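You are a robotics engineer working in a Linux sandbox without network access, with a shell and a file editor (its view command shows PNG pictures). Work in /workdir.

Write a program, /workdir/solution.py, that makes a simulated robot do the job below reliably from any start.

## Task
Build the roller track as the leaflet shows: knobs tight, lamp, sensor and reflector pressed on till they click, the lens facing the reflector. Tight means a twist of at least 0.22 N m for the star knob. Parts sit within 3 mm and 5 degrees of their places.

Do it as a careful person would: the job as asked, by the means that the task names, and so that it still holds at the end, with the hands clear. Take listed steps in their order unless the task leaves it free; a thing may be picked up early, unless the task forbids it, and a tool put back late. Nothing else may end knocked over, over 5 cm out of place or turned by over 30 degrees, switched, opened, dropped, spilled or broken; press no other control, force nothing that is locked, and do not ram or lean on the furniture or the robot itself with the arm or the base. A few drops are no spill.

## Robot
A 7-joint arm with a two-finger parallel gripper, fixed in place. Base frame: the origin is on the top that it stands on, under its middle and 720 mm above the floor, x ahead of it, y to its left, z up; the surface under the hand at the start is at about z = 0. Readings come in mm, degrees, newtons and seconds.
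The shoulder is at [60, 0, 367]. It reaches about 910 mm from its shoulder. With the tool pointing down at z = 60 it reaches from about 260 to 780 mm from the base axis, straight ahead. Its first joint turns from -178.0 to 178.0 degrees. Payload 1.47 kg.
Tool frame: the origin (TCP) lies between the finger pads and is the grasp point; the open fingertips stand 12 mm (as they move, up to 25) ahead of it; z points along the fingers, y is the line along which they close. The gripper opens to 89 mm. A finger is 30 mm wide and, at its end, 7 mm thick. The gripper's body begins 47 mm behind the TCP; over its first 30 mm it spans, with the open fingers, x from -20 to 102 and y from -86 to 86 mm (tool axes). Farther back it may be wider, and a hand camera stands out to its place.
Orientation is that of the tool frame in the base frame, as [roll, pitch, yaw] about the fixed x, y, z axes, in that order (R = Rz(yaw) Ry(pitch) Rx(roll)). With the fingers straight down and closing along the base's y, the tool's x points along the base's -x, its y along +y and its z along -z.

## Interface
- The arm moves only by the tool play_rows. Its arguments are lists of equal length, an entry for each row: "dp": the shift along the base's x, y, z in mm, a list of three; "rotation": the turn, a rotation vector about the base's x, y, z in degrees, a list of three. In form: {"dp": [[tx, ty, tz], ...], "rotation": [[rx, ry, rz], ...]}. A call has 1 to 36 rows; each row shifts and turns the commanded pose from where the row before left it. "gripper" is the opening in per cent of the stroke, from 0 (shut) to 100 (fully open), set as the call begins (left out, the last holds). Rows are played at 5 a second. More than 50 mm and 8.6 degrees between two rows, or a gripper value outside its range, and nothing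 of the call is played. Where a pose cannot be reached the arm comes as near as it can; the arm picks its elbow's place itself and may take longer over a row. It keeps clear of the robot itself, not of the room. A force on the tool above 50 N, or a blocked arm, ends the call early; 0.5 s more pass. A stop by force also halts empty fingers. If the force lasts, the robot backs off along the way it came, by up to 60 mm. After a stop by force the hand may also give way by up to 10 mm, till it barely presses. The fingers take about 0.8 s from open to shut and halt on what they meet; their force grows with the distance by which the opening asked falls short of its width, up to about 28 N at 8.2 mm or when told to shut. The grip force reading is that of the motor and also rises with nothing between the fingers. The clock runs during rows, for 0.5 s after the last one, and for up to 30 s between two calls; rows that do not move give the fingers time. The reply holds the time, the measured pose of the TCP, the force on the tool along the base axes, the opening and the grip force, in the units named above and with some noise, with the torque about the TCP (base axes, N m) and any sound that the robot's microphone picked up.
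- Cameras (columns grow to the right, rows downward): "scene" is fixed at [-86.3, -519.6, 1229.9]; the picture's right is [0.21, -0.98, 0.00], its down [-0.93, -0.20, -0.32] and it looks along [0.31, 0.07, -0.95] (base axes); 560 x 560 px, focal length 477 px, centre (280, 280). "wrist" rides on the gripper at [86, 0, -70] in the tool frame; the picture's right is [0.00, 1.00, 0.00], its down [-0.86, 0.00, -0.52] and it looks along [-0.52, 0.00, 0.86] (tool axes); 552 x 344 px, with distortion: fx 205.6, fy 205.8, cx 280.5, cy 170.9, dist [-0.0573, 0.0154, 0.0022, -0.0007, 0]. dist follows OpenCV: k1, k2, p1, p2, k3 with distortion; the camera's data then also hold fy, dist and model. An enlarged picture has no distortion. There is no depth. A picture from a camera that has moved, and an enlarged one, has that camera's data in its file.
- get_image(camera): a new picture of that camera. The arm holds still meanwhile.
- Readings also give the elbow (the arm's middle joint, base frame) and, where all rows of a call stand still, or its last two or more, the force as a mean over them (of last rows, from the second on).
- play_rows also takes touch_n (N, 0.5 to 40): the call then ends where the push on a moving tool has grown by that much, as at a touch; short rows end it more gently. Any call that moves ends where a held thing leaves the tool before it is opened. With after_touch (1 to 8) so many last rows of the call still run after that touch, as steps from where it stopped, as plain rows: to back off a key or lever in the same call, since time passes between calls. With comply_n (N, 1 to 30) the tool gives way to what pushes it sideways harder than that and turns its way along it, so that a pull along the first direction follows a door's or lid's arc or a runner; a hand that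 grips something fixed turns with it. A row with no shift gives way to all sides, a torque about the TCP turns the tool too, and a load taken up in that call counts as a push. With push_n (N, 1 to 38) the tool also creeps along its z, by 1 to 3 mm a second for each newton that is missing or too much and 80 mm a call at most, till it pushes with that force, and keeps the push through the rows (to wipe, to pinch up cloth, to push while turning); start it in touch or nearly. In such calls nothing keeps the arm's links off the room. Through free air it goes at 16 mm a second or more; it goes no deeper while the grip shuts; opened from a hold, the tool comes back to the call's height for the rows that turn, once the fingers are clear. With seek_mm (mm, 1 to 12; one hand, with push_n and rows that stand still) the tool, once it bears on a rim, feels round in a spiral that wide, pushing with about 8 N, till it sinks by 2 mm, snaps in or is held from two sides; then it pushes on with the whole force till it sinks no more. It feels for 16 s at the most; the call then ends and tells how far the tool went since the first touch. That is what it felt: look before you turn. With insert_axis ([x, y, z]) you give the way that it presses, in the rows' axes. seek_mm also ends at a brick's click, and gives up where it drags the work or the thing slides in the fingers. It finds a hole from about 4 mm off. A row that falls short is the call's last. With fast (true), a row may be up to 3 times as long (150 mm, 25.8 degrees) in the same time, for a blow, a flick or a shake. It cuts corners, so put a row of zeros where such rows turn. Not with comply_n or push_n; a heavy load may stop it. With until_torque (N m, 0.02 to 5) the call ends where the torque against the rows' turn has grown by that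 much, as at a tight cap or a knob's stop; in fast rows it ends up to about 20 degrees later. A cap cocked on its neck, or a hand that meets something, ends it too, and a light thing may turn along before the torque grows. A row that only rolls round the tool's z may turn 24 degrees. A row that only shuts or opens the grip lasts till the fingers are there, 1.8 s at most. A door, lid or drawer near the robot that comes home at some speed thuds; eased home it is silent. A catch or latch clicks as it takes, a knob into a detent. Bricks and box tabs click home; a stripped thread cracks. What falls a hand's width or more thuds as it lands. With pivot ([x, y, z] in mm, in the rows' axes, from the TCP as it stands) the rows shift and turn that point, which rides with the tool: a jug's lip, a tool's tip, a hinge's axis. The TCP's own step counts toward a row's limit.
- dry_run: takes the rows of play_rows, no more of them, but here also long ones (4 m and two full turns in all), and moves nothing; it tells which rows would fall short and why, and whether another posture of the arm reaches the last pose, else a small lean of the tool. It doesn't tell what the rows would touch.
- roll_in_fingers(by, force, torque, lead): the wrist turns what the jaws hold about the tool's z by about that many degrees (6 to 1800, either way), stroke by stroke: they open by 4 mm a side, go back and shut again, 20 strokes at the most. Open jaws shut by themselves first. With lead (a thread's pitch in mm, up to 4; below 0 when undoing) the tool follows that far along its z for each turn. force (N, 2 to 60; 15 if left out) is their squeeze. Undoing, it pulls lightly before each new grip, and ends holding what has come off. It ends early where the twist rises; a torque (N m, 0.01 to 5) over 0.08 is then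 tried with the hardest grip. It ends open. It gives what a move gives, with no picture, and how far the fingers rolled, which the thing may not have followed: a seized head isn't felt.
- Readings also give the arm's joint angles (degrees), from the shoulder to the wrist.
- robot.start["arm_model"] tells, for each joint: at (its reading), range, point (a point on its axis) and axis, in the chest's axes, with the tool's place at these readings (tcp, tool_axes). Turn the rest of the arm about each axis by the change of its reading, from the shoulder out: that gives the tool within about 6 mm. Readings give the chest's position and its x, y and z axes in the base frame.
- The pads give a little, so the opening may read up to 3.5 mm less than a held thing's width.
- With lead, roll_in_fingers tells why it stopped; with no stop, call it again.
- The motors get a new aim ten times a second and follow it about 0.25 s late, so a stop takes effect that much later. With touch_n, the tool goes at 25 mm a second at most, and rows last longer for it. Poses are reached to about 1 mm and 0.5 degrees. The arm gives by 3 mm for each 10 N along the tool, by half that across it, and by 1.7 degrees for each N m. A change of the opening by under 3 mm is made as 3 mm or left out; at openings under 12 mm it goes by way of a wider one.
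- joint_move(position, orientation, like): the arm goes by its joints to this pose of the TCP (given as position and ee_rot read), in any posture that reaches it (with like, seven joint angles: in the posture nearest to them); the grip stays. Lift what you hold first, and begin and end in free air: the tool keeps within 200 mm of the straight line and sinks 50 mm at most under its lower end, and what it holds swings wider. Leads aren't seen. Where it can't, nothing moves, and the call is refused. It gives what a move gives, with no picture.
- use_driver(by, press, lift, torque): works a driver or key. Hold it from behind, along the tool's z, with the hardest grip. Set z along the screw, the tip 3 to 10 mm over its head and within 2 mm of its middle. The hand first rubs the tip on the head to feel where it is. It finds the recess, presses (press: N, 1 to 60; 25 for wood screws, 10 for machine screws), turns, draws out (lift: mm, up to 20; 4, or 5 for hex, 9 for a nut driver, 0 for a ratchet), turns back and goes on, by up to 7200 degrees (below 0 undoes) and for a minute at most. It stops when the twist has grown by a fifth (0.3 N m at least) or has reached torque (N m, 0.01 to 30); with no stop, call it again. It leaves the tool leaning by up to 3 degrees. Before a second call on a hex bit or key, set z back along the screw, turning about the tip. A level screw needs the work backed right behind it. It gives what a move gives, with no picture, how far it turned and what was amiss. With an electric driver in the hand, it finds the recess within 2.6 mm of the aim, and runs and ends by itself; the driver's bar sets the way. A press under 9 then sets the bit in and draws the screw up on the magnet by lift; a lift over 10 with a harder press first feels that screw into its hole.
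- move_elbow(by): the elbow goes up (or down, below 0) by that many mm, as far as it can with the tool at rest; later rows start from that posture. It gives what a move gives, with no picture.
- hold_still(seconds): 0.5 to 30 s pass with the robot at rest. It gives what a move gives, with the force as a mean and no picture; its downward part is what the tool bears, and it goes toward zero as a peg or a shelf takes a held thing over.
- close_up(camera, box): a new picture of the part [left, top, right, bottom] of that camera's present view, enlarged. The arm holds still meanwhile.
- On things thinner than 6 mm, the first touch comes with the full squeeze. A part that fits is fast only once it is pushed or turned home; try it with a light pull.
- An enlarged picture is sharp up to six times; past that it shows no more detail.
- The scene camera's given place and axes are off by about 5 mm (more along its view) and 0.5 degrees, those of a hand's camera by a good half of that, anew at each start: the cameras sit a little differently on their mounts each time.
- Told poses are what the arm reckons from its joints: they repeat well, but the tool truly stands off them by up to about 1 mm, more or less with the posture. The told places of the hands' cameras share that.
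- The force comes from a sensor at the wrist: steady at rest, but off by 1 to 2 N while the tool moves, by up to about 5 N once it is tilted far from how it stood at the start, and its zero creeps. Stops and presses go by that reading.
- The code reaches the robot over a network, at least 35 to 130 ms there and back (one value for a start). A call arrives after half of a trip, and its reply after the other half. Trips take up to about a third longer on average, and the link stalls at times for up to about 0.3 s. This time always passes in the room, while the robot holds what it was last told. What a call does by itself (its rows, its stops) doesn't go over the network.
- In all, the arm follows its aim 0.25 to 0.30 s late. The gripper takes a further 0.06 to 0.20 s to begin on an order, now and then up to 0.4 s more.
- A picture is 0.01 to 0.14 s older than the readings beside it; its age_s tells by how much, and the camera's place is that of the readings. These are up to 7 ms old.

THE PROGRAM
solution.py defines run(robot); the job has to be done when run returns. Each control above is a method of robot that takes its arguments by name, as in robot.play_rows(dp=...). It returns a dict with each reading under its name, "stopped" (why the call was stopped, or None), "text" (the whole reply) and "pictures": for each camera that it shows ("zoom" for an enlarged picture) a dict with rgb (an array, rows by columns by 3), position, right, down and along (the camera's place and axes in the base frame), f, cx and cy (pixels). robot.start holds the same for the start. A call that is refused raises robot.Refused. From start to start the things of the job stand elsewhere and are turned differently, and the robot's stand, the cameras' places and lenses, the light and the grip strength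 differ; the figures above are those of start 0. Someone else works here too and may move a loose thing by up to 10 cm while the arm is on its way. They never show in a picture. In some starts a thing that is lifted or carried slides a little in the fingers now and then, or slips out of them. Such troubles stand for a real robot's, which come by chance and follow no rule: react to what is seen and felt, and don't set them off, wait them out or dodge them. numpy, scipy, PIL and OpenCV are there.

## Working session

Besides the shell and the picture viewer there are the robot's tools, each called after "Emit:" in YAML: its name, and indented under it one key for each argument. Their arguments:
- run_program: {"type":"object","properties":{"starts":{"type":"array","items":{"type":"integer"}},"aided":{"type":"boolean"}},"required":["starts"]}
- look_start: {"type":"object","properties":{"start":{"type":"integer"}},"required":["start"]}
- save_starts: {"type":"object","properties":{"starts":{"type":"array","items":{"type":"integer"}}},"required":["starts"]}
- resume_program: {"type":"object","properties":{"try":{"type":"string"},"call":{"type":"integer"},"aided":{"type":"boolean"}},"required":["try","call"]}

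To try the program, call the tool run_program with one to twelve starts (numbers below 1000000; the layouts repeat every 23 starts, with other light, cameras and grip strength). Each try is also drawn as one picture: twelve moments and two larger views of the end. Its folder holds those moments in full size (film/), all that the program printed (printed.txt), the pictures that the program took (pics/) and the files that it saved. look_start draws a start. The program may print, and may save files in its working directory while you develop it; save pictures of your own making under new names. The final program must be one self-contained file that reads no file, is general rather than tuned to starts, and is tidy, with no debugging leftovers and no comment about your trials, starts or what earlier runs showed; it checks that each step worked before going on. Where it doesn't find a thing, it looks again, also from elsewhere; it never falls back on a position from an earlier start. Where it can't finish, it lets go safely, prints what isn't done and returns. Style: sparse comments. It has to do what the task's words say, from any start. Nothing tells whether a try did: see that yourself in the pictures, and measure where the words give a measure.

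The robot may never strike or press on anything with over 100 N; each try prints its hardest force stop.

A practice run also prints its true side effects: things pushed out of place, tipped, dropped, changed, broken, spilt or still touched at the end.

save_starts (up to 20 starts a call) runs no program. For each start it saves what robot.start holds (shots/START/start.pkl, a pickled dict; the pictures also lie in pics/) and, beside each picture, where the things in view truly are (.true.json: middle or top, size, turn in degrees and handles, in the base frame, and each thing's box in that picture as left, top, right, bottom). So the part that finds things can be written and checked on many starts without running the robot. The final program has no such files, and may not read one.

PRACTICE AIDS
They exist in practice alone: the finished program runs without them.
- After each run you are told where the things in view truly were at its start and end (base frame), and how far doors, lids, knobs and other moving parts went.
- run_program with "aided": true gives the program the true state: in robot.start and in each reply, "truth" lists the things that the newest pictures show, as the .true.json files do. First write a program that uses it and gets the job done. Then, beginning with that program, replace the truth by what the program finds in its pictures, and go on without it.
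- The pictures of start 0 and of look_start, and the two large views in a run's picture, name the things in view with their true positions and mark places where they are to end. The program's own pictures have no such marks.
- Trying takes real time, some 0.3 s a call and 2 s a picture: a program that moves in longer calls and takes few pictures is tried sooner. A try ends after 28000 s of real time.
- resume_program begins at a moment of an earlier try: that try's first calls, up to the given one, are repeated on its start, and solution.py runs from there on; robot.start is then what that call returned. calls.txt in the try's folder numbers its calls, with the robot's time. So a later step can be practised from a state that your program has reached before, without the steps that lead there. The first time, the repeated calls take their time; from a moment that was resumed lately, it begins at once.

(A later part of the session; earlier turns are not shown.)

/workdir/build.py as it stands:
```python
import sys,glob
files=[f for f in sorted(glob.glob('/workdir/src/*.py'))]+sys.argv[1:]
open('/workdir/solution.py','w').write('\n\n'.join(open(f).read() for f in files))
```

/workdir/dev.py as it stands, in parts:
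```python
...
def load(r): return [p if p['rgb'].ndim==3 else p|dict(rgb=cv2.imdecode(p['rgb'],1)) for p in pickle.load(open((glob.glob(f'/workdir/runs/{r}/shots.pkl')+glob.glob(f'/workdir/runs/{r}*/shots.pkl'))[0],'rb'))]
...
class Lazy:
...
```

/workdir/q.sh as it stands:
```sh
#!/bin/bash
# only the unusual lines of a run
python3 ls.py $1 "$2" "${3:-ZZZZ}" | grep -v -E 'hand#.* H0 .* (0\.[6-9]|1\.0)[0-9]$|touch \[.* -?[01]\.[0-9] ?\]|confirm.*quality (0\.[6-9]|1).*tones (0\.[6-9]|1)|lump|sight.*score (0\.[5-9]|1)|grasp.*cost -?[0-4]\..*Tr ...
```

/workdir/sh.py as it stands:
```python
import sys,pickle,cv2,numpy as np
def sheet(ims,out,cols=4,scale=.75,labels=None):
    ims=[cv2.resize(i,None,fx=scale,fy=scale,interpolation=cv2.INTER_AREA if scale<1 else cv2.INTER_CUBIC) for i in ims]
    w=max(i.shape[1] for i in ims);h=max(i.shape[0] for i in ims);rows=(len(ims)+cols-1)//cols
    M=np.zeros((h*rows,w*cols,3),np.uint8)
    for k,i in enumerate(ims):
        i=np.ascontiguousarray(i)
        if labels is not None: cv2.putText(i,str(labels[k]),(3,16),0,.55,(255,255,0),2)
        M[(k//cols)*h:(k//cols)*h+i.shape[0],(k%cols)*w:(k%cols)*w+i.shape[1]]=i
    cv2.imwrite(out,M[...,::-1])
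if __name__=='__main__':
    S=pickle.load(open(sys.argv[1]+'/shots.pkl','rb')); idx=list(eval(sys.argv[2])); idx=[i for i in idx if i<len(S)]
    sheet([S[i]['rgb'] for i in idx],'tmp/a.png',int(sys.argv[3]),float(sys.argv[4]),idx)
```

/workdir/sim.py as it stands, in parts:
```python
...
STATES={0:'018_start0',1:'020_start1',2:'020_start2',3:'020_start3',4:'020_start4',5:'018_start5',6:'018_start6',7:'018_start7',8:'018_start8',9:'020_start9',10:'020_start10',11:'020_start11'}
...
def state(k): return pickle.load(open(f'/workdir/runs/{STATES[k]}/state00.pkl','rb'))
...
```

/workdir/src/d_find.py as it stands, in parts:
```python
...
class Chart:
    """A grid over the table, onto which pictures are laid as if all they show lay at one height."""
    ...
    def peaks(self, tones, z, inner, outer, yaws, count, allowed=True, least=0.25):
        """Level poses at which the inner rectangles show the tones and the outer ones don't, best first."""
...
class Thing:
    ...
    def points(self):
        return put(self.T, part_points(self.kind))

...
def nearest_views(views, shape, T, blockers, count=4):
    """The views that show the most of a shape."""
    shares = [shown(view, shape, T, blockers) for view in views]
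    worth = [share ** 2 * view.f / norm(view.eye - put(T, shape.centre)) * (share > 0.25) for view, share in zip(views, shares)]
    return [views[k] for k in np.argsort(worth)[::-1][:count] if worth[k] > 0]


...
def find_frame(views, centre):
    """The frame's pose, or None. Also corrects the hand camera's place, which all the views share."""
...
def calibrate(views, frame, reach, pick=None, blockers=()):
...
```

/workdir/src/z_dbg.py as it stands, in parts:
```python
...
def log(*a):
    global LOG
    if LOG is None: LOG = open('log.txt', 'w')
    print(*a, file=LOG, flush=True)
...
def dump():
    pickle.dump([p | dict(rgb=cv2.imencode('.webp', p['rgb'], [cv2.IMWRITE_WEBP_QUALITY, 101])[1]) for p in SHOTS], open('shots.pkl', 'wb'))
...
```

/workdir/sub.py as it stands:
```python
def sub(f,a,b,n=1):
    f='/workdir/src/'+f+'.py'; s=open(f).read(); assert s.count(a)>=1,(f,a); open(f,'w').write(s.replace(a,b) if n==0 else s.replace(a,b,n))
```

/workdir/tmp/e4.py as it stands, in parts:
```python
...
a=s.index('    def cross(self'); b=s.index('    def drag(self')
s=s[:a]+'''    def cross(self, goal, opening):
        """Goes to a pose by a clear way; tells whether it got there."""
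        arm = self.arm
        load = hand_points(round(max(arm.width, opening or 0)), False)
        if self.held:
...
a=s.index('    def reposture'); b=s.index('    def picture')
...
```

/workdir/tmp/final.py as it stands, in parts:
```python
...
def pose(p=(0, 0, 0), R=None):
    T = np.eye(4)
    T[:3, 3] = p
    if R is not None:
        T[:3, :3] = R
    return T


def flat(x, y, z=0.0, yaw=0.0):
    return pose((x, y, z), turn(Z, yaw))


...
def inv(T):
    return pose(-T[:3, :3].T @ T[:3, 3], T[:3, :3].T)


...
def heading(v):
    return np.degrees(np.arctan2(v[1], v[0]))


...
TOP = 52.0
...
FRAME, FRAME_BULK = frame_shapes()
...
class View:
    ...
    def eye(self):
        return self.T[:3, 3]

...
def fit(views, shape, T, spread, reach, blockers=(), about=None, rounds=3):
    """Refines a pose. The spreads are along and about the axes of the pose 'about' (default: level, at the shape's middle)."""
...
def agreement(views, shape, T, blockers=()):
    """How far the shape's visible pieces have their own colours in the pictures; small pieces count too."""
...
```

```bash
cd /workdir; grep -n -E "calibrate|  frame" runs/025_start15/log.txt; python3 - <<'E'
from sim import *
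for k in STATES:
    d=state(k); print(k,d['frame'][:2,3].round(),heading(d['frame'][:3,0]).round(1))
E
cat src/c_view.py
```

```text
42:   calibrate [16.6   1.91  0.29 -2.88 -1.06 -4.4   0.17 -0.09 -0.48] 0.92
43:   calibrate [-0.07 -0.22 -0.24 -3.64 -2.15 -3.4   0.07 -0.07 -0.2 ] 0.73
44:   calibrate [-0.01 -0.01 -0.   -3.65 -2.22 -3.4   0.06 -0.06 -0.21] 0.73
80:   calibrate [ 0.06  0.25  0.02 -3.51 -1.7  -3.93  0.12 -0.08 -0.24] 0.73
81:  frame [ 283.28419168 -289.46838096] 90.06961082592909
0 [ 233. -340.] -90.0
1 [ 283. -291.] -90.1
2 [ 283. -291.] -90.1
3 [ 283. -191.] -90.1
4 [ 284. -289.] -89.9
5 [ 282. -290.] -90.2
6 [477. -76.] -45.0
7 [ 284. -289.] -90.0
8 [ 283. -289.] -90.0
9 [ 283. -290.] -90.1
10 [ 440. -111.] -45.0
11 [ 284. -290.] -90.0
12 [283.  10.] -89.9
13 [ 283. -190.] -90.0
14 [283. 309.] -90.0
15 [ 283. -289.] 90.1
16 [283.  10.] -90.1
17 [ 283. -290.] -90.0
18 [ 283. -290.] -90.0
19 [283. 210.] -90.0
20 [ 283. -191.] -90.0
21 [ 283. -291.] -90.0
22 [284. 311.] -90.0
# ---------------------------------------------------------------- pictures and pose fitting

def ramp(x, zero, one):
    return np.clip((x - zero) / (one - zero), 0, 1)


def grey(rg, bg):
    return ramp(bg - rg, 0.08, 0.16) * ramp(bg - rg, 0.52, 0.42) * ramp(np.abs(bg + rg), 0.22, 0.14)


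# How well a colour suits each name, from its brightness and its red and blue against green, all relative to the table.
TONES = {
    "blue": lambda lum, rg, bg: ramp(bg, 0.22, 0.30) * ramp(rg, -0.16, -0.23),
    "yellow": lambda lum, rg, bg: ramp(bg, -0.26, -0.37) * ramp(rg, 0.28, 0.20) * ramp(rg, -0.12, -0.04),
    "orange": lambda lum, rg, bg: ramp(bg, -0.2, -0.33) * ramp(rg, 0.22, 0.32),
    "red": lambda lum, rg, bg: ramp(rg, 0.25, 0.42) * ramp(bg, -0.26, -0.14),
    "green": lambda lum, rg, bg: ramp(rg + bg, -0.22, -0.38) * ramp(rg, -0.14, -0.26),
    "black": lambda lum, rg, bg: np.maximum(grey(rg, bg) * ramp(lum, -0.05, -0.25),
                                            ramp(lum, -1.0, -1.3) * ramp(np.abs(rg) + np.abs(bg), 0.5, 0.35)),
    "cap": lambda lum, rg, bg: grey(rg, bg) * ramp(lum, 0.1, -0.15),
    "steel": lambda lum, rg, bg: grey(rg, bg) * ramp(lum, -0.5, -0.2),
    "white": lambda lum, rg, bg: grey(rg, bg) * ramp(lum, -0.6, -0.3),
    "wood": lambda lum, rg, bg: ramp(bg - rg, -0.11, -0.19) * ramp(bg - rg, -0.55, -0.45) * ramp(np.abs(bg + rg), 0.24, 0.17),
    "table": lambda lum, rg, bg: ramp(np.abs(bg - rg + 0.02), 0.15, 0.10) * ramp(np.abs(bg + rg), 0.14, 0.09),
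}


def lookup(image, pixels):
    p = np.clip(pixels, -1, 9999).astype("f4").reshape(len(pixels), -1, 2)
    values = cv2.remap(image, p[..., 0], p[..., 1], cv2.INTER_LINEAR, borderMode=cv2.BORDER_REPLICATE)
    return values.reshape(pixels.shape[:-1] + image.shape[2:])


def log_colour(rgb):
    """Brightness and two colour differences, all as logarithms."""
    return np.log(rgb + 10) @ np.array([[1 / 3, 1, 0], [1 / 3, -1, -1], [1 / 3, 0, 1]], "f4")


class View:
    """An undistorted picture with its camera; mount is the correction to the camera's told place."""

    def __init__(self, picture, mount=None, tool=None, width=None):
        self.rgb = picture["rgb"]
        self.smooth = cv2.GaussianBlur(self.rgb.astype("f4"), (0, 0), 0.8)
        self.f = picture["f"]
        self.middle = np.array([picture["cx"], picture["cy"]]) - 0.5
        self.size = np.array(self.rgb.shape[1::-1])
        u, _, vt = np.linalg.svd(np.array([picture[k] for k in ("right", "down", "along")], float).T)
        self.told = pose(picture["position"], u @ vt)
        self.mount = np.eye(4) if mount is None else mount
        self.tool, self.width = tool, width
        self.table = np.zeros(3)
        self.tones = {}

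    @property
    def T(self):
        return self.told @ self.mount

    @property
    def eye(self):
        return self.T[:3, 3]

    def project(self, points):
        c = put(inv(self.T), points)
        return self.middle + self.f * c[..., :2] / np.maximum(c[..., 2:], 1e-3)

    def rays(self, pixels):
        xy = (np.asarray(pixels, float) - self.middle) / self.f
        return np.concatenate([xy, np.ones_like(xy[..., :1])], -1) @ self.T[:3, :3].T

    def on_level(self, pixels, z):
        rays = self.rays(pixels)
        return self.eye + rays * ((z - self.eye[2]) / np.minimum(rays[..., 2:], -1e-3))

    def inside(self, pixels, margin=0):
        return np.all((pixels >= margin) & (pixels <= self.size - 1 - margin), -1)

    def shows(self, points, margin=0):
        return self.inside(self.project(points), margin) & (put(inv(self.T), points)[..., 2] > 25)

    def depth(self, rays, blockers):
        """The multiple of each ray at which it meets the hand or one of the blockers."""
        result = np.full(len(rays), np.inf)
        hand = [] if self.tool is None else [(finger_shape(self.width), self.tool)]
        for shape, T in [*blockers, *hand]:
            result = np.minimum(result, shape.entry(put(inv(T), self.eye), rays @ T[:3, :3]))
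        return result

    def hidden(self, points, blockers):
        rays = points - self.eye
        return self.depth(rays, blockers) < 1 - 1.5 / norm(rays)

    def clear_of(self, blockers):
        """A coarse picture that is 1 where neither the hand nor a blocker shows."""
        grid = np.dstack(np.meshgrid(*[np.arange(0, n + 5, 6) for n in self.size]))
        free = np.isinf(self.depth(self.rays(grid.reshape(-1, 2)), blockers)).reshape(grid.shape[:2])
        return cv2.erode(free.astype("f4"), np.ones((2, 2)))

    def tone(self, names, pixels):
        if names not in self.tones:
            colour = np.moveaxis(log_colour(self.smooth) - self.table.astype("f4"), -1, 0)
            self.tones[names] = np.max([TONES[name](*colour) for name in names.split()], 0)
        return lookup(self.tones[names], pixels)

    def sample(self, pixels):
        return log_colour(lookup(self.smooth, pixels))


class Edges:
    """For points on a shape's edges: the edges that a picture shows near them, as offsets along the normal."""

    def __init__(self, view, shape, T, reach, blockers=(), spacing=7, pick=None):
        self.view = view
        eye = put(inv(T), view.eye)
        depth = max(norm(eye - shape.centre), 60)
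        points, along, side, length, tone, contour = shape.outline(eye, spacing * depth / view.f)
        world = put(T, points)
        keep = view.shows(world, 3)
        if pick is not None:
            keep &= pick(points, tone, contour)
        keep[keep] = ~view.hidden(world[keep], blockers)
        self.count = int(keep.sum())
        if self.count < 6:
            self.count = 0
            return
        self.points, self.tone, self.contour, world = points[keep], tone[keep], contour[keep], world[keep]
        self.start = view.project(world)
        tangent = view.project(world + 0.1 * along[keep] @ T[:3, :3].T) - self.start
        self.weight = np.minimum(norm(tangent) * 10 * length[keep] / spacing, 1.5)
        tangent = unit(tangent)
        self.normal = tangent[:, ::-1] * [1, -1]
        outward = view.project(world + 0.1 * side[keep] @ T[:3, :3].T) - self.start
        self.normal *= np.where(np.sum(self.normal * outward, 1) < 0, -1, 1)[:, None]
        self.scale = view.f / put(inv(view.T), world)[:, 2]
        half = int(np.clip(reach * np.median(self.scale), 4, 70)) + 3
        steps = np.arange(-half, half + 1.0)
        line = self.start[:, None] + steps[:, None] * self.normal[:, None]
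        rgb = np.mean([lookup(view.smooth, line + k * tangent[:, None]) for k in (-2, 0, 2)], 0)
        profile = log_colour(rgb)
        change = norm(rgb[:, 2:] - rgb[:, :-2])
        before, here, after = change[:, :-2], change[:, 1:-1], change[:, 2:]
        contrast = norm((profile[:, 3:-1] - profile[:, 1:-3]) * [1, 1.5, 1.5])
        strength = contrast ** 2 / (contrast ** 2 + 0.07 ** 2) * ((here >= before) & (here > after))
        strength *= view.inside(line[:, 2:-2], 1) * self.likeness(profile)
        offset = steps[2:-2] + 0.5 * (before - after) / np.minimum(before - 2 * here + after, -1e-6)
        best = np.argsort(-strength, 1)[:, :6]
        self.strength = np.take_along_axis(strength, best, 1)
        self.offset = np.where(self.strength > 0, np.take_along_axis(offset, best, 1), 0)

    def likeness(self, profile):
        """On the contour and round a roller's cap, favours steps from the thing's own colour to another."""
        result = np.full((self.count, profile.shape[1] - 4), 0.6)
        for tone in set(self.tone) & set(TONES):
            rows = (self.tone == tone) & (self.contour | (tone == "cap"))
            if not rows.any():
                continue
            own = np.pad(TONES[tone](*np.moveaxis(profile[rows] - self.view.table, -1, 0)), ((0, 0), (1, 1)), "edge")
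            brighter = profile[rows, 4:, 0] - profile[rows, :-4, 0]
            if tone == "cap":
                result[rows] = 0.02 + 3 * own[:, :-6] * ramp(brighter, 0.03, 0.15)
            elif tone == "steel":  # its rim mirrors the surroundings
                span = int(5 * np.median(self.scale)) + 1
                inward = cv2.dilate(own, np.ones((1, span)), anchor=(span - 1, 0))
                result[rows] = 0.1 + 1.9 * inward[:, :-6] * (1 - 0.9 * own[:, 5:-1])
            else:
                step = own[:, :-6] * (1 - 0.75 * own[:, 6:])
                if tone == "black":  # it takes on the hue of bright things nearby
                    step = np.maximum(step, 0.7 * ramp(brighter, 0.2, 0.5) * ramp(profile[rows, :-4, 0] - self.view.table[0], -0.2, -0.5))
                result[rows] = 0.1 + 0.9 * step
        return result

    def moved(self, T):
        return np.sum((self.view.project(put(T, self.points)) - self.start) * self.normal, 1)

    def pull(self, T, blur):
        """How far each point is from its likeliest edge (px), and how sure that is."""
        gap = self.offset - self.moved(T)[:, None]
        sigma = np.maximum(blur * self.scale, 0.9)
        odds = self.strength * np.exp(-0.5 * (gap / sigma[:, None]) ** 2)
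        total = odds.sum(1)
        return (odds * gap).sum(1) / (total + 1e-9), total / (total + 0.15) * self.weight, sigma

    def support(self, T, within=0.5):
        gap = self.offset - self.moved(T)[:, None]
        slack = np.maximum(within * self.scale, 1.2)[:, None]
        mirrored = (2.5 * self.scale * (self.tone == "steel"))[:, None]
        near = (gap < slack) & (gap > -slack - mirrored) & (self.strength > 0.12)
        return np.sum(near.any(1) * self.weight), self.weight.sum()


def refine(edges_of, pose_of, x, spread, reach, rounds=3):
    """Fits the parameters x, each held to zero by its spread; pose_of(x) gives the pose and sets any camera correction."""
    x, spread = np.array(x, float), np.array(spread, float)
    free = np.flatnonzero(spread > 0)
    blurs = np.geomspace(reach / 2, 0.25, rounds * 4).reshape(rounds, 4)
    sets, H = [], np.diag(1 / spread[free] ** 2)
    for row in blurs:
        sets = [e for e in edges_of(pose_of(x), max(2.5 * row[0], 2)) if e.count]
        if not sets:
            break
        for blur in row:
            T = pose_of(x)
            gap, sure, sigma = (np.concatenate(c) for c in zip(*[e.pull(T, blur) for e in sets]))
            base = np.concatenate([e.moved(T) for e in sets])
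            J = np.empty((len(base), len(free)))
            for column, k in enumerate(free):
                T = pose_of(x + 0.01 * (np.arange(len(x)) == k))
                J[:, column] = (np.concatenate([e.moved(T) for e in sets]) - base) / 0.01
            weighted = J.T * (sure / sigma ** 2)
            H = weighted @ J + np.diag(1 / spread[free] ** 2)
            x[free] += np.linalg.solve(H, weighted @ gap - x[free] / spread[free] ** 2)
    T = pose_of(x)
    found, total = np.sum([e.support(T) for e in sets] + [(0, 1e-6)], 0)
    return x, found / total, total


def fit(views, shape, T, spread, reach, blockers=(), about=None, rounds=3):
    """Refines a pose. The spreads are along and about the axes of the pose 'about' (default: level, at the shape's middle)."""
    about = pose(put(T, shape.centre)) if about is None else about
    rest = inv(about) @ T

    def pose_of(x):
        return about @ twist(x) @ rest

    def edges_of(now, within):
        return [Edges(v, shape, now, within, blockers) for v in views]

    x, quality, amount = refine(edges_of, pose_of, np.zeros(6), spread, reach, rounds)
    return pose_of(x), quality, amount


def agreement(views, shape, T, blockers=()):
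    """How far the shape's visible pieces have their own colours in the pictures; small pieces count too."""
    grid = np.dstack(np.meshgrid(*[np.linspace(0, 1, 36)] * 2)).reshape(-1, 2)
    tones = np.array([s.tone for s in shape.solids], object)
    sums = {tone: np.array([0, 1e-6]) for tone in tones if tone}
    for view in views:
        pixels = view.project(put(T, shape.vertices))
        low, high = np.clip(pixels.min(0), 0, view.size - 1), np.clip(pixels.max(0), 0, view.size - 1)
        pixels = low + grid * (high - low)
        rays = view.rays(pixels)
        depths = np.array([s.entry(put(inv(T), view.eye), rays @ T[:3, :3]) for s in shape.solids])
        seen = depths.min(0) < view.depth(rays, blockers)
        for tone in sums:
            own = seen & (tones[depths.argmin(0)] == tone)
            if own.any():
                sums[tone] += np.array([view.tone(tone, pixels[own]).sum(), own.sum()]) * np.prod(high - low)
    hits, area = np.transpose(list(sums.values()))
    return np.average(hits / area, weights=area ** 0.35)
```

```bash
cd /workdir; cat dev.py; ls runs/*/shots.pkl | wc -l; for r in runs/*/log.txt; do grep -H -m4 "calibrate" $r | awk -v r=$r '{q=q" "$NF} END{if(q)print r,q}'; done | column -c 200
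```

```text
import glob,pickle,numpy as np,cv2
from sh import sheet
np.set_printoptions(precision=2,suppress=True,linewidth=170)
def source(): return '\n\n'.join(open(f).read() for f in sorted(glob.glob('/workdir/src/*.py')))
def load(r): return [p if p['rgb'].ndim==3 else p|dict(rgb=cv2.imdecode(p['rgb'],1)) for p in pickle.load(open((glob.glob(f'/workdir/runs/{r}/shots.pkl')+glob.glob(f'/workdir/runs/{r}*/shots.pkl'))[0],'rb'))]
for f in sorted(glob.glob('/workdir/src/*.py')): exec(compile(open(f).read(),f,'exec'))
def draw(v,items,k=1,blockers=()):
    im=cv2.resize(v.rgb,None,fx=k,fy=k,interpolation=cv2.INTER_CUBIC).copy()
    for shape,T in items:
        eye=put(inv(T),v.eye); P,_,_,_,_,con=shape.outline(eye,5*norm(eye-shape.centre)/v.f/k); P=put(T,P)
        ok=~v.hidden(P,blockers)&(put(inv(v.T),P)[:,2]>20); uv=(v.project(P[ok])+.5)*k-.5
        for (a,b),c in zip(uv,con[ok]):
            if 0<=a<im.shape[1] and 0<=b<im.shape[0]: cv2.circle(im,(int(a*16),int(b*16)),12,(0,255,0) if c else (255,0,255),-1,cv2.LINE_AA,4)
    return im
from truth import TRUTH, frame_of
def views_of(r):
    out=[]
    for p in load(r):
        v=View(p,p.get('mount'),p['tool'],p['width']); v.table=p.get('table',np.zeros(3)); out.append(v)
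    return out
def true_pose(n,x,y,z,yaw):
    if 'roller' in n: return flat(x,y,z,yaw+90)
    if n=='light sensor': return flat(x,y,0,yaw)@pose((0,-2.5,0))
    return flat(x,y,0,yaw)
def crop(v,items,centre,half=90,size=300,blockers=()):
    s=v.f/norm(v.eye-centre); k=size/(2*half*s); c=(v.project(centre)+.5)*k-.5
    im=draw(v,items,k,blockers); return cv2.getRectSubPix(im,(size,size),(float(c[0]),float(c[1])))
class Lazy:
    def __init__(self,run): self.S=pickle.load(open(f'/workdir/runs/{run}/shots.pkl','rb'))
    def __getitem__(self,k):
        if isinstance(k,slice): return [self[i] for i in range(*k.indices(len(self.S)))]
        p=self.S[k]; v=View(p|dict(rgb=cv2.imdecode(p['rgb'],1)),p['mount'],p['tool'],p['width']); v.table=p['table']; return v
67bash: column: command not found
```

```bash
cd /workdir; cat > t45.py <<'E'
"""margin between the two ways round of the frame"""
import sys,time,os
from dev import *
import dev
dev.log=lambda *a:None
runs=sys.argv[1:]
for r in runs:
    L=Lazy(r); S=L.S
    if len(S)<24 or S[0]['tool'][2,3]<370: continue
    views=L[0:20]; mount=np.eye(4)
    for v in views: v.mount=mount; v.table=S[21]['table']
    d=pickle.load(open(f'runs/{r}/state00.pkl','rb')); centre=d['frame'][:3,3]
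    chart = Chart(views, centre, 550, 5)
    inner = [(-200, 200, 62, 100), (-200, 200, -100, -62)]
    outer = [(-150, 150, -25, 25), (-200, 200, 125, 150), (-200, 200, -150, -125), (220, 245, -100, 100), (-245, -220, -100, 100)]
    (_,T),=chart.peaks("blue", TOP - 4, inner, outer, range(0, 180, 3), 1)
    vs = nearest_views(views, FRAME, T, [], 10)
    T = calibrate(vs, T @ pose((-12, 0, 0)), 26, lambda points, tone, contour: contour & (np.abs(points[:, 0]) < 160))[0]
    guesses = [T @ pose((12, 0, 0)) @ flat(0, 0, 0, yaw) @ pose((-12, 0, 0)) for yaw in (0, 180)]
    out=[]
    for G in guesses:
        row=[]
        for dx in (0,-16,16):
            F,q,_=fit(vs,FRAME,G@pose((dx,0,0)),[10,10,0,0,0,3],14)
            row.append(f'{(inv(G)@F)[0,3]:5.1f}:{q:.2f}/{agreement(vs,FRAME,F):.2f}')
        out.append(f'yaw {heading(G[:3,0]):4.0f} '+' '.join(row))
    print(r,' | '.join(out),flush=True)
E
export OMP_NUM_THREADS=1; ls -d runs/02[56]* runs/020* runs/018* | xargs -n1 basename | tr '\n' ' '; (python3 t45.py 025_start15 025_start12 025_start13 025_start14 025_start16 025_start17 026_start18 026_start19 > tmp/a.txt 2>&1 &); python3 t45.py 026_start20 026_start21 026_start22 018_start0 018_start5 018_start6 018_start7 018_start8 > tmp/b.txt 2>&1; sleep 10; cat tmp/a.txt tmp/b.txt
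```

```text
018_start0 018_start5 018_start6 018_start7 018_start8 020_start1 020_start10 020_start11 020_start2 020_start3 020_start4 020_start9 025_start12 025_start13 025_start14 025_start15 025_start16 025_start17 026_start18 026_start19 026_start20 026_start21 026_start22 025_start15 yaw   90   4.0:0.72/0.83 -15.2:0.64/0.92   8.4:0.66/0.81 | yaw  -90   7.6:0.64/0.90 -21.1:0.60/0.78  19.7:0.83/0.96
025_start12 yaw   90   0.7:0.61/0.93 -17.5:0.63/0.90  19.4:0.72/0.88 | yaw  -90   4.7:0.83/0.96 -10.2:0.63/0.90   4.7:0.83/0.96
025_start13 yaw   90   1.7:0.62/0.89 -10.9:0.65/0.93  14.0:0.71/0.83 | yaw  -90   9.8:0.86/0.97 -11.1:0.60/0.85   9.8:0.86/0.97
025_start14 yaw   90   0.4:0.58/0.90 -18.9:0.58/0.83  19.6:0.60/0.89 | yaw  -90  -7.6:0.75/0.94  -7.6:0.75/0.94  12.7:0.55/0.84
025_start16 yaw   90   1.8:0.62/0.91 -11.7:0.62/0.93  13.5:0.70/0.88 | yaw  -90  10.6:0.80/0.96 -16.6:0.59/0.84  10.6:0.80/0.96
025_start17 yaw   90   5.8:0.60/0.81 -14.8:0.59/0.91   9.1:0.65/0.80 | yaw  -90  14.8:0.77/0.94 -22.6:0.54/0.75  14.8:0.77/0.94
026_start18 yaw   90   5.8:0.60/0.84 -15.2:0.58/0.93   8.4:0.62/0.82 | yaw  -90  15.2:0.74/0.96 -22.2:0.53/0.77  15.4:0.74/0.96
026_start19 yaw   90  -0.6:0.63/0.88 -16.8:0.67/0.82  19.3:0.64/0.90 | yaw  -90 -10.8:0.83/0.96 -10.8:0.83/0.96  15.0:0.59/0.82
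026_start20 yaw   90  -1.1:0.61/0.92 -18.4:0.60/0.89  18.8:0.68/0.83 | yaw  -90   5.0:0.82/0.96  -9.4:0.61/0.88   5.0:0.82/0.96
026_start21 yaw   90   2.2:0.62/0.87 -12.3:0.61/0.92  12.6:0.68/0.82 | yaw  -90  11.2:0.79/0.96 -15.7:0.56/0.81  11.2:0.79/0.96
026_start22 yaw   90  -1.0:0.60/0.89 -18.1:0.65/0.82  18.4:0.62/0.90 | yaw  -90  -9.9:0.80/0.95  -9.9:0.80/0.95  15.4:0.58/0.83
018_start0 yaw   90   6.7:0.65/0.81 -14.4:0.61/0.91   9.4:0.65/0.80 | yaw  -90  14.8:0.77/0.94 -23.7:0.57/0.75  14.9:0.77/0.94
018_start5 yaw   90  -0.5:0.64/0.91 -18.6:0.66/0.89  20.7:0.70/0.81 | yaw  -90   2.6:0.82/0.95  -9.4:0.65/0.87   2.6:0.83/0.95
018_start6 yaw  135  -0.1:0.61/0.93 -17.8:0.59/0.88  21.6:0.64/0.85 | yaw  -45  -0.5:0.79/0.96  -0.8:0.79/0.96   6.7:0.63/0.93
018_start7 yaw   90   6.0:0.64/0.83 -14.5:0.63/0.92   8.7:0.68/0.81 | yaw  -90  15.2:0.80/0.95 -23.4:0.58/0.77  15.2:0.80/0.95
018_start8 yaw   90   6.3:0.65/0.81 -15.9:0.61/0.92   9.1:0.64/0.80 | yaw  -90  10.8:0.66/0.92 -22.6:0.57/0.76  15.8:0.79/0.95
```

```bash
cd /workdir; python3 - <<'E'
from sub import sub
sub('d_find','''        guesses = [T @ pose((12, 0, 0)) @ flat(0, 0, 0, yaw) @ pose((-12, 0, 0)) for yaw in (0, 180)]
        T = max((fit(views, FRAME, G, [10, 10, 0, 0, 0, 3], 14) for G in guesses), key=lambda r: r[1])[0]
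''','''        guesses = [T @ flat(12 + slide, 0, 0, yaw) @ pose((-12, 0, 0)) for yaw in (0, 180) for slide in range(-30, 31, 10)]
        fits = [fit(views, FRAME, guess, [10, 4, 0, 0, 0, 1], 12) for guess in guesses]
        log("   frames", [(round(heading(T[:3, 0])), round(float(q * agreement(views, FRAME, T)), 2)) for T, q, _ in fits])
        T = max(fits, key=lambda row: row[1] * agreement(views, FRAME, row[0]))[0]
''')
E
cat > t45.py <<'E'
"""margin between the two ways round of the frame"""
import sys,time,os
from dev import *
import dev
OUT=[]
dev.log=lambda *a:OUT.append(a)
runs=sys.argv[1:]
for r in runs:
    L=Lazy(r); S=L.S
    if len(S)<24 or S[0]['tool'][2,3]<370: continue
    views=L[0:20]; mount=np.eye(4)
    for v in views: v.mount=mount; v.table=S[21]['table']
    d=pickle.load(open(f'runs/{r}/state00.pkl','rb')); centre=d['frame'][:3,3]
    OUT.clear(); t=time.time()
    F=find_frame(views,centre)
    fr=[a[1] for a in OUT if 'frames' in a[0]][0]
    print(r,F[:2,3].round(1),round(heading(F[:3,0]),1),[q for _,q in fr[:7]],[q for _,q in fr[7:]],f'{time.time()-t:.0f}s',flush=True)
    if r=='025_start15':
        d['frame']=F; pickle.dump(d,open('runs/025_start15/state00.pkl','wb'))
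E
export OMP_NUM_THREADS=1; (python3 t45.py 025_start15 025_start12 025_start13 025_start14 025_start16 025_start17 026_start18 026_start19 020_start1 020_start10 020_start11 020_start2 > tmp/a.txt 2>&1 &); python3 t45.py 026_start20 026_start21 026_start22 018_start0 018_start5 018_start6 018_start7 018_start8 020_start3 020_start4 020_start9 > tmp/b.txt 2>&1; sleep 30; cat tmp/a.txt tmp/b.txt
```

```text
025_start15 [ 283.5 -289.3] -89.9 [0.59, 0.59, 0.57, 0.6, 0.59, 0.48, 0.43] [0.8, 0.8, 0.8, 0.57, 0.46, 0.47, 0.49] 11s
025_start12 [283.    9.8] -89.9 [0.56, 0.55, 0.59, 0.57, 0.58, 0.63, 0.52] [0.5, 0.59, 0.8, 0.8, 0.6, 0.51, 0.47] 13s
025_start13 [ 282.9 -190.3] -90.1 [0.54, 0.57, 0.61, 0.55, 0.59, 0.59, 0.47] [0.56, 0.84, 0.84, 0.84, 0.56, 0.46, 0.45] 12s
025_start14 [282.3 309.1] -90.0 [0.43, 0.5, 0.5, 0.52, 0.53, 0.53, 0.55] [0.41, 0.43, 0.52, 0.71, 0.71, 0.66, 0.49] 11s
025_start16 [282.8  10.3] -90.0 [0.55, 0.54, 0.58, 0.56, 0.62, 0.59, 0.49] [0.54, 0.77, 0.77, 0.76, 0.54, 0.48, 0.48] 11s
025_start17 [ 283.4 -289.8] -90.0 [0.51, 0.54, 0.52, 0.5, 0.52, 0.46, 0.41] [0.54, 0.73, 0.73, 0.57, 0.46, 0.41, 0.42] 12s
026_start18 [ 283.4 -290.3] -90.1 [0.51, 0.53, 0.5, 0.5, 0.51, 0.46, 0.41] [0.53, 0.7, 0.71, 0.52, 0.46, 0.42, 0.42] 12s
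026_start19 [283. 210.] -90.0 [0.47, 0.55, 0.53, 0.55, 0.62, 0.58, 0.58] [0.45, 0.48, 0.55, 0.8, 0.8, 0.8, 0.56] 12s
020_start1 [ 283.1 -291.1] -90.1 [0.56, 0.56, 0.57, 0.55, 0.56, 0.56, 0.46] [0.54, 0.76, 0.76, 0.76, 0.55, 0.46, 0.44] 12s
020_start10 [ 439.4 -109.9] -44.9 [0.56, 0.58, 0.59, 0.57, 0.55, 0.57, 0.47] [0.54, 0.61, 0.76, 0.76, 0.57, 0.48, 0.47] 11s
020_start11 [ 284.1 -289.9] -90.0 [0.52, 0.56, 0.54, 0.52, 0.54, 0.47, 0.42] [0.56, 0.75, 0.75, 0.56, 0.48, 0.42, 0.44] 12s
020_start2 [ 283.3 -291. ] -90.1 [0.57, 0.56, 0.6, 0.56, 0.58, 0.58, 0.49] [0.54, 0.79, 0.8, 0.8, 0.57, 0.49, 0.45] 11s
026_start20 [ 282.8 -190.5] -90.1 [0.55, 0.54, 0.58, 0.56, 0.54, 0.56, 0.5] [0.49, 0.58, 0.79, 0.79, 0.6, 0.49, 0.44] 11s
026_start21 [ 283.  -290.9] -90.0 [0.54, 0.54, 0.56, 0.53, 0.56, 0.55, 0.45] [0.56, 0.76, 0.76, 0.76, 0.53, 0.43, 0.43] 12s
026_start22 [284.4 310.9] -90.0 [0.46, 0.54, 0.53, 0.54, 0.59, 0.58, 0.61] [0.44, 0.47, 0.53, 0.76, 0.76, 0.76, 0.55] 12s
018_start0 [ 233.  -340.3] -90.1 [0.53, 0.54, 0.52, 0.51, 0.53, 0.46, 0.43] [0.55, 0.73, 0.72, 0.58, 0.48, 0.43, 0.43] 12s
018_start5 [ 281.5 -290.4] -90.2 [0.58, 0.56, 0.59, 0.59, 0.56, 0.57, 0.51] [0.51, 0.59, 0.79, 0.79, 0.79, 0.52, 0.45] 12s
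018_start6 [476.8 -75.5] -44.9 [0.56, 0.54, 0.56, 0.56, 0.55, 0.57, 0.57] [0.48, 0.57, 0.76, 0.76, 0.76, 0.55, 0.45] 12s
018_start7 [ 284.  -288.3] -90.0 [0.54, 0.57, 0.55, 0.53, 0.55, 0.49, 0.44] [0.58, 0.76, 0.76, 0.6, 0.49, 0.44, 0.46] 12s
018_start8 [ 283.3 -289.4] -90.0 [0.54, 0.56, 0.54, 0.52, 0.54, 0.45, 0.41] [0.58, 0.76, 0.76, 0.54, 0.47, 0.43, 0.45] 12s
020_start3 [ 283.1 -190.9] -90.1 [0.51, 0.56, 0.53, 0.5, 0.53, 0.45, 0.41] [0.55, 0.75, 0.75, 0.54, 0.46, 0.41, 0.44] 11s
020_start4 [ 283.8 -289.5] -89.9 [0.49, 0.5, 0.52, 0.48, 0.5, 0.5, 0.42] [0.48, 0.69, 0.69, 0.69, 0.5, 0.42, 0.4] 12s
020_start9 [ 282.7 -290.1] -90.1 [0.5, 0.51, 0.53, 0.51, 0.53, 0.51, 0.41] [0.53, 0.72, 0.72, 0.72, 0.5, 0.41, 0.43] 12s
```

```bash
cd /workdir; export OMP_NUM_THREADS=1; N=30 python3 sim.py 15; python3 build.py
```

```text
== layout 15 frame [ 284. -289.] OK picks 17 rows 1317 171s 
     [5 brake roller]
     examined
     grasp brake roller cost 20.6 hold [75. 0. 0.] open 17 direct False z [-0.03 0.14 -0.99] rest 0
     grasp brake roller cost 20.3 hold [75. 0. 0.] open 17 direct False z [-0.03 0.14 -0.99] rest 0
     park brake roller at [34. -460. 15.] up [0. 0. 1.] z [0. 0. -1.]
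     [14 light sensor]
     press z [0.5 0. -0.87] q [-82. 27. 0. 126. 56. 37. 49.]
     [15 signal lamp]
     press z [0.09 0.05 -0.99] q [-19. 7. 0. 159. 24. 11. 107.]
```

Emit:
run_program:
  starts: [35,37,38,39,42,45]

```text
start 35: the program ran to its end; ended at 1022 s after 484 calls; force stops 0; side effects: none; picture: runs/027_start35/film.png
truly, at the start (base frame, mm): steel roller middle [245.0, 395.0, 21.0], turned -90.0 degrees; steel roller middle [245.0, 333.0, 21.0], turned -90.0 degrees; steel roller middle [245.0, 271.0, 21.0], turned -90.0 degrees; steel roller middle [401.0, 395.0, 21.0], turned -90.0 degrees; steel roller middle [401.0, 333.0, 21.0], turned -90.0 degrees; brake roller middle [425.0, 483.0, 15.0], turned 85.0 degrees; guide rail middle [424.0, 42.0, 11.0], turned -96.0 degrees; guide rail middle [527.0, -271.0, 11.0], turned -75.0 degrees; end stop middle [-16.0, -320.0, 23.0], turned 39.0 degrees; star knob middle [289.0, 31.0, 18.0], turned -6.0 degrees; star knob middle [287.0, -363.0, 18.0], turned 4.0 degrees; star knob middle [190.0, -343.0, 18.0], turned -137.0 degrees; light sensor middle [320.0, -245.0, 25.0], turned -171.0 degrees; reflector middle [231.0, -236.0, 27.0], turned -31.0 degrees; signal lamp middle [371.0, -324.0, 26.0], turned -91.0 degrees; leaflet middle [599.0, 109.0, 133.0], turned -91.0 degrees
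truly, at the end (base frame, mm): steel roller middle [284.0, -69.0, 44.0], turned -90.0 degrees; steel roller middle [284.0, 139.0, 44.0], turned -90.0 degrees; steel roller middle [284.0, 36.0, 44.0], turned -90.0 degrees; steel roller middle [284.0, 87.0, 44.0], turned -90.0 degrees; steel roller middle [284.0, -17.0, 44.0], turned -90.0 degrees; brake roller middle [352.0, 495.0, 15.0], turned -93.0 degrees; guide rail middle [424.0, 42.0, 11.0], turned -96.0 degrees; guide rail middle [527.0, -271.0, 11.0], turned -75.0 degrees; end stop middle [-16.0, -320.0, 23.0], turned 39.0 degrees; star knob middle [95.0, 339.0, 18.0], turned 30.0 degrees; star knob middle [287.0, -363.0, 18.0], turned 4.0 degrees; star knob middle [190.0, -343.0, 18.0], turned -137.0 degrees; light sensor middle [320.0, -245.0, 25.0], turned -171.0 degrees; reflector middle [231.0, -236.0, 27.0], turned -31.0 degrees; signal lamp middle [371.0, -324.0, 26.0], turned -91.0 degrees; filling hopper middle [329.0, 595.0, 14.0], turned -1.0 degrees
FAILED Trouble('the fingers met something') 5

start 37: the program ran to its end; ended at 1574 s after 737 calls; force stops 0; side effects: none; picture: runs/027_start37/film.png
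truly, at the start (base frame, mm): steel roller middle [245.0, 695.0, 21.0], turned -90.0 degrees; steel roller middle [245.0, 633.0, 21.0], turned -90.0 degrees; steel roller middle [245.0, 571.0, 21.0], turned -90.0 degrees; steel roller middle [401.0, 695.0, 21.0], turned -90.0 degrees; steel roller middle [401.0, 633.0, 21.0], turned -90.0 degrees; brake roller middle [401.0, 571.0, 21.0], turned -90.0 degrees; guide rail middle [431.0, 385.0, 11.0], turned -82.0 degrees; guide rail middle [448.0, 22.0, 11.0], turned -89.0 degrees; end stop middle [287.0, 354.0, 23.0], turned -152.0 degrees; star knob middle [508.0, 15.0, 18.0], turned 77.0 degrees; star knob middle [326.0, 64.0, 18.0], turned 180.0 degrees; star knob middle [284.0, 173.0, 18.0], turned 25.0 degrees; star knob middle [130.0, 289.0, 18.0], turned -94.0 degrees; light sensor middle [185.0, 28.0, 25.0], turned -124.0 degrees; reflector middle [238.0, -142.0, 27.0], turned 139.0 degrees; signal lamp middle [358.0, -23.0, 26.0], turned 26.0 degrees
truly, at the end (base frame, mm): steel roller middle [284.0, 284.0, 44.0], turned -90.0 degrees; steel roller middle [284.0, 387.0, 44.0], turned -90.0 degrees; steel roller middle [284.0, 439.0, 44.0], turned -90.0 degrees; steel roller middle [285.0, 232.0, 44.0], turned -90.0 degrees; steel roller middle [285.0, 335.0, 44.0], turned -90.0 degrees; brake roller middle [285.0, 179.0, 44.0], turned -90.0 degrees; guide rail middle [364.0, 310.0, 63.0], turned -90.0 degrees; guide rail middle [204.0, 311.0, 63.0], turned 90.0 degrees; end stop middle [284.0, 109.0, 75.0], turned -90.0 degrees; star knob middle [197.0, 400.0, 73.0], turned 100.0 degrees; star knob middle [197.0, 220.0, 73.0], turned -139.0 degrees; star knob middle [369.0, 220.0, 73.0], turned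 12.0 degrees; star knob middle [369.0, 400.0, 73.0], turned -34.0 degrees; light sensor middle [198.0, 142.0, 77.0], turned -90.0 degrees; reflector middle [369.0, 142.0, 79.0], turned -90.0 degrees; signal lamp middle [369.0, 480.0, 78.0], turned 86.0 degrees

start 38: the program ran to its end; ended at 1446 s after 679 calls; force stops 0; side effects: none; picture: runs/027_start38/film.png
truly, at the start (base frame, mm): steel roller middle [545.0, 209.0, 15.0], turned 67.0 degrees; steel roller middle [245.0, -29.0, 21.0], turned -90.0 degrees; steel roller middle [270.0, -216.0, 15.0], turned -19.0 degrees; steel roller middle [401.0, 33.0, 21.0], turned -90.0 degrees; brake roller middle [206.0, -86.0, 15.0], turned 102.0 degrees; guide rail middle [438.0, -222.0, 11.0], turned -90.0 degrees; guide rail middle [456.0, -576.0, 11.0], turned -89.0 degrees; end stop middle [85.0, -265.0, 23.0], turned 84.0 degrees; star knob middle [321.0, -531.0, 18.0], turned -174.0 degrees; star knob middle [533.0, -527.0, 18.0], turned 77.0 degrees; star knob middle [334.0, -613.0, 18.0], turned -96.0 degrees; star knob middle [55.0, -551.0, 18.0], turned -90.0 degrees; light sensor middle [323.0, -744.0, 25.0], turned -118.0 degrees; reflector middle [101.0, -608.0, 27.0], turned 75.0 degrees; signal lamp middle [149.0, -728.0, 26.0], turned 54.0 degrees
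truly, at the end (base frame, mm): steel roller middle [283.0, -367.0, 44.0], turned -90.0 degrees; steel roller middle [284.0, -263.0, 44.0], turned 90.0 degrees; steel roller middle [284.0, -315.0, 44.0], turned -90.0 degrees; steel roller middle [283.0, -160.0, 44.0], turned 90.0 degrees; steel roller middle [284.0, -211.0, 44.0], turned -90.0 degrees; brake roller middle [283.0, -419.0, 44.0], turned 90.0 degrees; guide rail middle [203.0, -290.0, 63.0], turned 90.0 degrees; guide rail middle [363.0, -290.0, 63.0], turned -90.0 degrees; end stop middle [283.0, -490.0, 75.0], turned 90.0 degrees; star knob middle [369.0, -200.0, 73.0], turned -14.0 degrees; star knob middle [369.0, -380.0, 73.0], turned 103.0 degrees; star knob middle [197.0, -200.0, 73.0], turned -76.0 degrees; star knob middle [197.0, -380.0, 73.0], turned -96.0 degrees; light sensor middle [198.0, -458.0, 77.0], turned -90.0 degrees; reflector middle [369.0, -458.0, 79.0], turned -90.0 degrees; signal lamp middle [369.0, -120.0, 78.0], turned 113.0 degrees

start 39: the program ran to its end; ended at 1554 s after 757 calls; force stops 0; side effects: none; picture: runs/027_start39/film.png
truly, at the start (base frame, mm): steel roller middle [245.0, 395.0, 21.0], turned -90.0 degrees; steel roller middle [245.0, 333.0, 21.0], turned -90.0 degrees; steel roller middle [248.0, 218.0, 15.0], turned -94.0 degrees; steel roller middle [505.0, 440.0, 15.0], turned 81.0 degrees; steel roller middle [311.0, 87.0, 15.0], turned 168.0 degrees; brake roller middle [401.0, 271.0, 21.0], turned -90.0 degrees; guide rail middle [437.0, 58.0, 11.0], turned -86.0 degrees; guide rail middle [540.0, -281.0, 11.0], turned -156.0 degrees; end stop middle [326.0, -475.0, 23.0], turned 98.0 degrees; star knob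 middle [361.0, -398.0, 18.0], turned 165.0 degrees; star knob middle [422.0, -138.0, 18.0], turned -146.0 degrees; star knob middle [291.0, -276.0, 18.0], turned -51.0 degrees; star knob middle [501.0, -150.0, 18.0], turned 165.0 degrees; light sensor middle [270.0, -391.0, 25.0], turned 87.0 degrees; reflector middle [211.0, -321.0, 27.0], turned -94.0 degrees; signal lamp middle [354.0, -332.0, 26.0], turned -99.0 degrees
truly, at the end (base frame, mm): steel roller middle [282.0, -17.0, 44.0], turned -90.0 degrees; steel roller middle [282.0, 35.0, 44.0], turned -90.0 degrees; steel roller middle [283.0, -67.0, 44.0], turned 90.0 degrees; steel roller middle [283.0, 89.0, 44.0], turned 90.0 degrees; steel roller middle [283.0, 139.0, 44.0], turned 90.0 degrees; brake roller middle [283.0, -119.0, 44.0], turned -90.0 degrees; guide rail middle [363.0, 9.0, 63.0], turned -90.0 degrees; guide rail middle [203.0, 9.0, 63.0], turned 90.0 degrees; end stop middle [284.0, -190.0, 75.0], turned 90.0 degrees; star knob middle [197.0, -80.0, 73.0], turned -62.0 degrees; star knob middle [369.0, 100.0, 73.0], turned -2.0 degrees; star knob middle [197.0, 100.0, 73.0], turned 14.0 degrees; star knob middle [369.0, -80.0, 73.0], turned 131.0 degrees; light sensor middle [198.0, -158.0, 77.0], turned -90.0 degrees; reflector middle [369.0, -158.0, 79.0], turned -90.0 degrees; signal lamp middle [369.0, 180.0, 78.0], turned -9.0 degrees

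start 42: the program ran to its end; ended at 1762 s after 832 calls; force stops 0; side effects: none; picture: runs/027_start42/film.png
truly, at the start (base frame, mm): steel roller middle [245.0, 595.0, 21.0], turned -90.0 degrees; steel roller middle [245.0, 533.0, 21.0], turned -90.0 degrees; steel roller middle [245.0, 471.0, 21.0], turned -90.0 degrees; steel roller middle [401.0, 595.0, 21.0], turned -90.0 degrees; steel roller middle [401.0, 533.0, 21.0], turned -90.0 degrees; brake roller middle [401.0, 471.0, 21.0], turned -90.0 degrees; guide rail middle [429.0, 283.0, 11.0], turned -89.0 degrees; guide rail middle [448.0, -229.0, 11.0], turned -10.0 degrees; end stop middle [428.0, -77.0, 23.0], turned -139.0 degrees; star knob middle [274.0, 238.0, 18.0], turned 143.0 degrees; star knob middle [511.0, -6.0, 18.0], turned -124.0 degrees; star knob middle [285.0, -85.0, 18.0], turned 6.0 degrees; star knob middle [532.0, -72.0, 18.0], turned 159.0 degrees; light sensor middle [141.0, -169.0, 25.0], turned -134.0 degrees; reflector middle [262.0, -238.0, 27.0], turned 105.0 degrees; signal lamp middle [279.0, 151.0, 26.0], turned 9.0 degrees
truly, at the end (base frame, mm): steel roller middle [283.0, 340.0, 44.0], turned -90.0 degrees; steel roller middle [283.0, 132.0, 44.0], turned 90.0 degrees; steel roller middle [284.0, 184.0, 44.0], turned 90.0 degrees; steel roller middle [283.0, 236.0, 44.0], turned -90.0 degrees; steel roller middle [284.0, 288.0, 44.0], turned -90.0 degrees; brake roller middle [283.0, 81.0, 44.0], turned -90.0 degrees; guide rail middle [203.0, 210.0, 63.0], turned 90.0 degrees; guide rail middle [363.0, 210.0, 63.0], turned -90.0 degrees; end stop middle [283.0, 11.0, 75.0], turned -90.0 degrees; star knob middle [369.0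, 120.0, 73.0], turned 115.0 degrees; star knob middle [197.0, 300.0, 73.0], turned -83.0 degrees; star knob middle [369.0, 300.0, 73.0], turned 131.0 degrees; star knob middle [197.0, 120.0, 73.0], turned 101.0 degrees; light sensor middle [198.0, 42.0, 77.0], turned -90.0 degrees; reflector middle [369.0, 42.0, 79.0], turned -90.0 degrees; signal lamp middle [369.0, 380.0, 78.0], turned -5.0 degrees

start 45: the program ran to its end; ended at 1643 s after 765 calls; force stops 0; side effects: none; picture: runs/027_start45/film.png
truly, at the start (base frame, mm): steel roller middle [245.0, 695.0, 21.0], turned -90.0 degrees; steel roller middle [245.0, 633.0, 21.0], turned -90.0 degrees; steel roller middle [245.0, 571.0, 21.0], turned -90.0 degrees; steel roller middle [401.0, 695.0, 21.0], turned -90.0 degrees; steel roller middle [401.0, 633.0, 21.0], turned -90.0 degrees; brake roller middle [440.0, 380.0, 15.0], turned 5.0 degrees; guide rail middle [269.0, 277.0, 11.0], turned -84.0 degrees; guide rail middle [444.0, -52.0, 11.0], turned -93.0 degrees; end stop middle [341.0, 22.0, 23.0], turned 32.0 degrees; star knob middle [248.0, -110.0, 18.0], turned 69.0 degrees; star knob middle [189.0, -97.0, 18.0], turned 70.0 degrees; star knob middle [562.0, 113.0, 18.0], turned 26.0 degrees; star knob middle [457.0, 164.0, 18.0], turned -3.0 degrees; light sensor middle [75.0, 266.0, 25.0], turned 171.0 degrees; reflector middle [545.0, 34.0, 27.0], turned -93.0 degrees; signal lamp middle [358.0, -81.0, 26.0], turned -110.0 degrees
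truly, at the end (base frame, mm): steel roller middle [284.0, 336.0, 44.0], turned -90.0 degrees; steel roller middle [283.0, 441.0, 44.0], turned -90.0 degrees; steel roller middle [284.0, 232.0, 44.0], turned -90.0 degrees; steel roller middle [284.0, 285.0, 44.0], turned -90.0 degrees; steel roller middle [284.0, 389.0, 44.0], turned -90.0 degrees; brake roller middle [284.0, 179.0, 44.0], turned -90.0 degrees; guide rail middle [204.0, 311.0, 63.0], turned 90.0 degrees; guide rail middle [364.0, 310.0, 63.0], turned -90.0 degrees; end stop middle [284.0, 111.0, 75.0], turned -90.0 degrees; star knob middle [197.0, 400.0, 73.0], turned -80.0 degrees; star knob middle [197.0, 220.0, 73.0], turned -97.0 degrees; star knob middle [369.0, 220.0, 73.0], turned 11.0 degrees; star knob middle [369.0, 400.0, 73.0], turned 26.0 degrees; light sensor middle [198.0, 142.0, 77.0], turned -90.0 degrees; reflector middle [369.0, 142.0, 79.0], turned -90.0 degrees; signal lamp middle [369.0, 480.0, 78.0], turned -19.0 degrees
```

```bash
cd /workdir; ./q.sh 027_start35 'STEP 0' | head -120
```

```text
[0 steel roller]
 grasp star knob cost 2.4 h[28.] open 52 direct False z [-0.21 0.02 -0.98] rest 0
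 park star knob at [94. 340. 0.] up [0. 0. 1.] z [-0.18 -0.1 -0.98]
[4 steel roller]
 examined steel roller [245.4 395.1 20.8] up [-0. 0. 1.] yaw 180 [0.61, 0.0]
[5 brake roller]
TROUBLE the fingers missed the brake roller
 examined end stop [370.1 698.5 45. ] up [0.74 -0.65 -0.14] yaw -72 [0.2, 0.2, 0.18, 0.18]
 examined end stop [377.1 742.1 63.4] up [-0.76 0.6 -0.24] yaw 108 [0.26, 0.26, 0.19, 0.19]
 examined end stop [381.9 735.1 84.3] up [-0.92 0.31 -0.25] yaw 129 [0.28, 0.28, 0.24, 0.24]
 examined brake roller [351.7 494.9 14.9] up [0. -0. 1.] yaw -3 [0.94, 0.01]
 examined end stop [-14.8 -320.7 22.5] up [0. 0. 1.] yaw -51 [1.0, 0.02]
TROUBLE the fingers met something
 examined brake roller [351.7 495. 14.7] up [-0. -0. 1.] yaw -3 [0.93, 0.0]
TROUBLE the fingers met something
 examined brake roller [351.7 495. 15. ] up [0. 0. 1.] yaw 177 [0.93, 0.0]
TROUBLE the fingers met something
 examined brake roller [351.6 494.7 14.8] up [0. -0. 1.] yaw -3 [0.94, 0.01]
TROUBLE the fingers met something
 examined brake roller [351.6 494.7 14.9] up [-0. 0. 1.] yaw 177 [0.94, 0.01]
TROUBLE the fingers met something
 examined brake roller [351.8 495. 15.1] up [-0. -0. 1.] yaw -3 [0.93, 0.0]
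TROUBLE the fingers met something
 examined brake roller [351.7 494.9 15.3] up [-0. 0. 1.] yaw 177 [0.95, 0.0]
TROUBLE the fingers met something
 examined brake roller [351.7 494.7 15.2] up [0. -0. 1.] yaw -3 [0.95, 0.0]
TROUBLE the fingers met something
Traceback (most recent call last):
<run_path>.Trouble: the fingers met something
```

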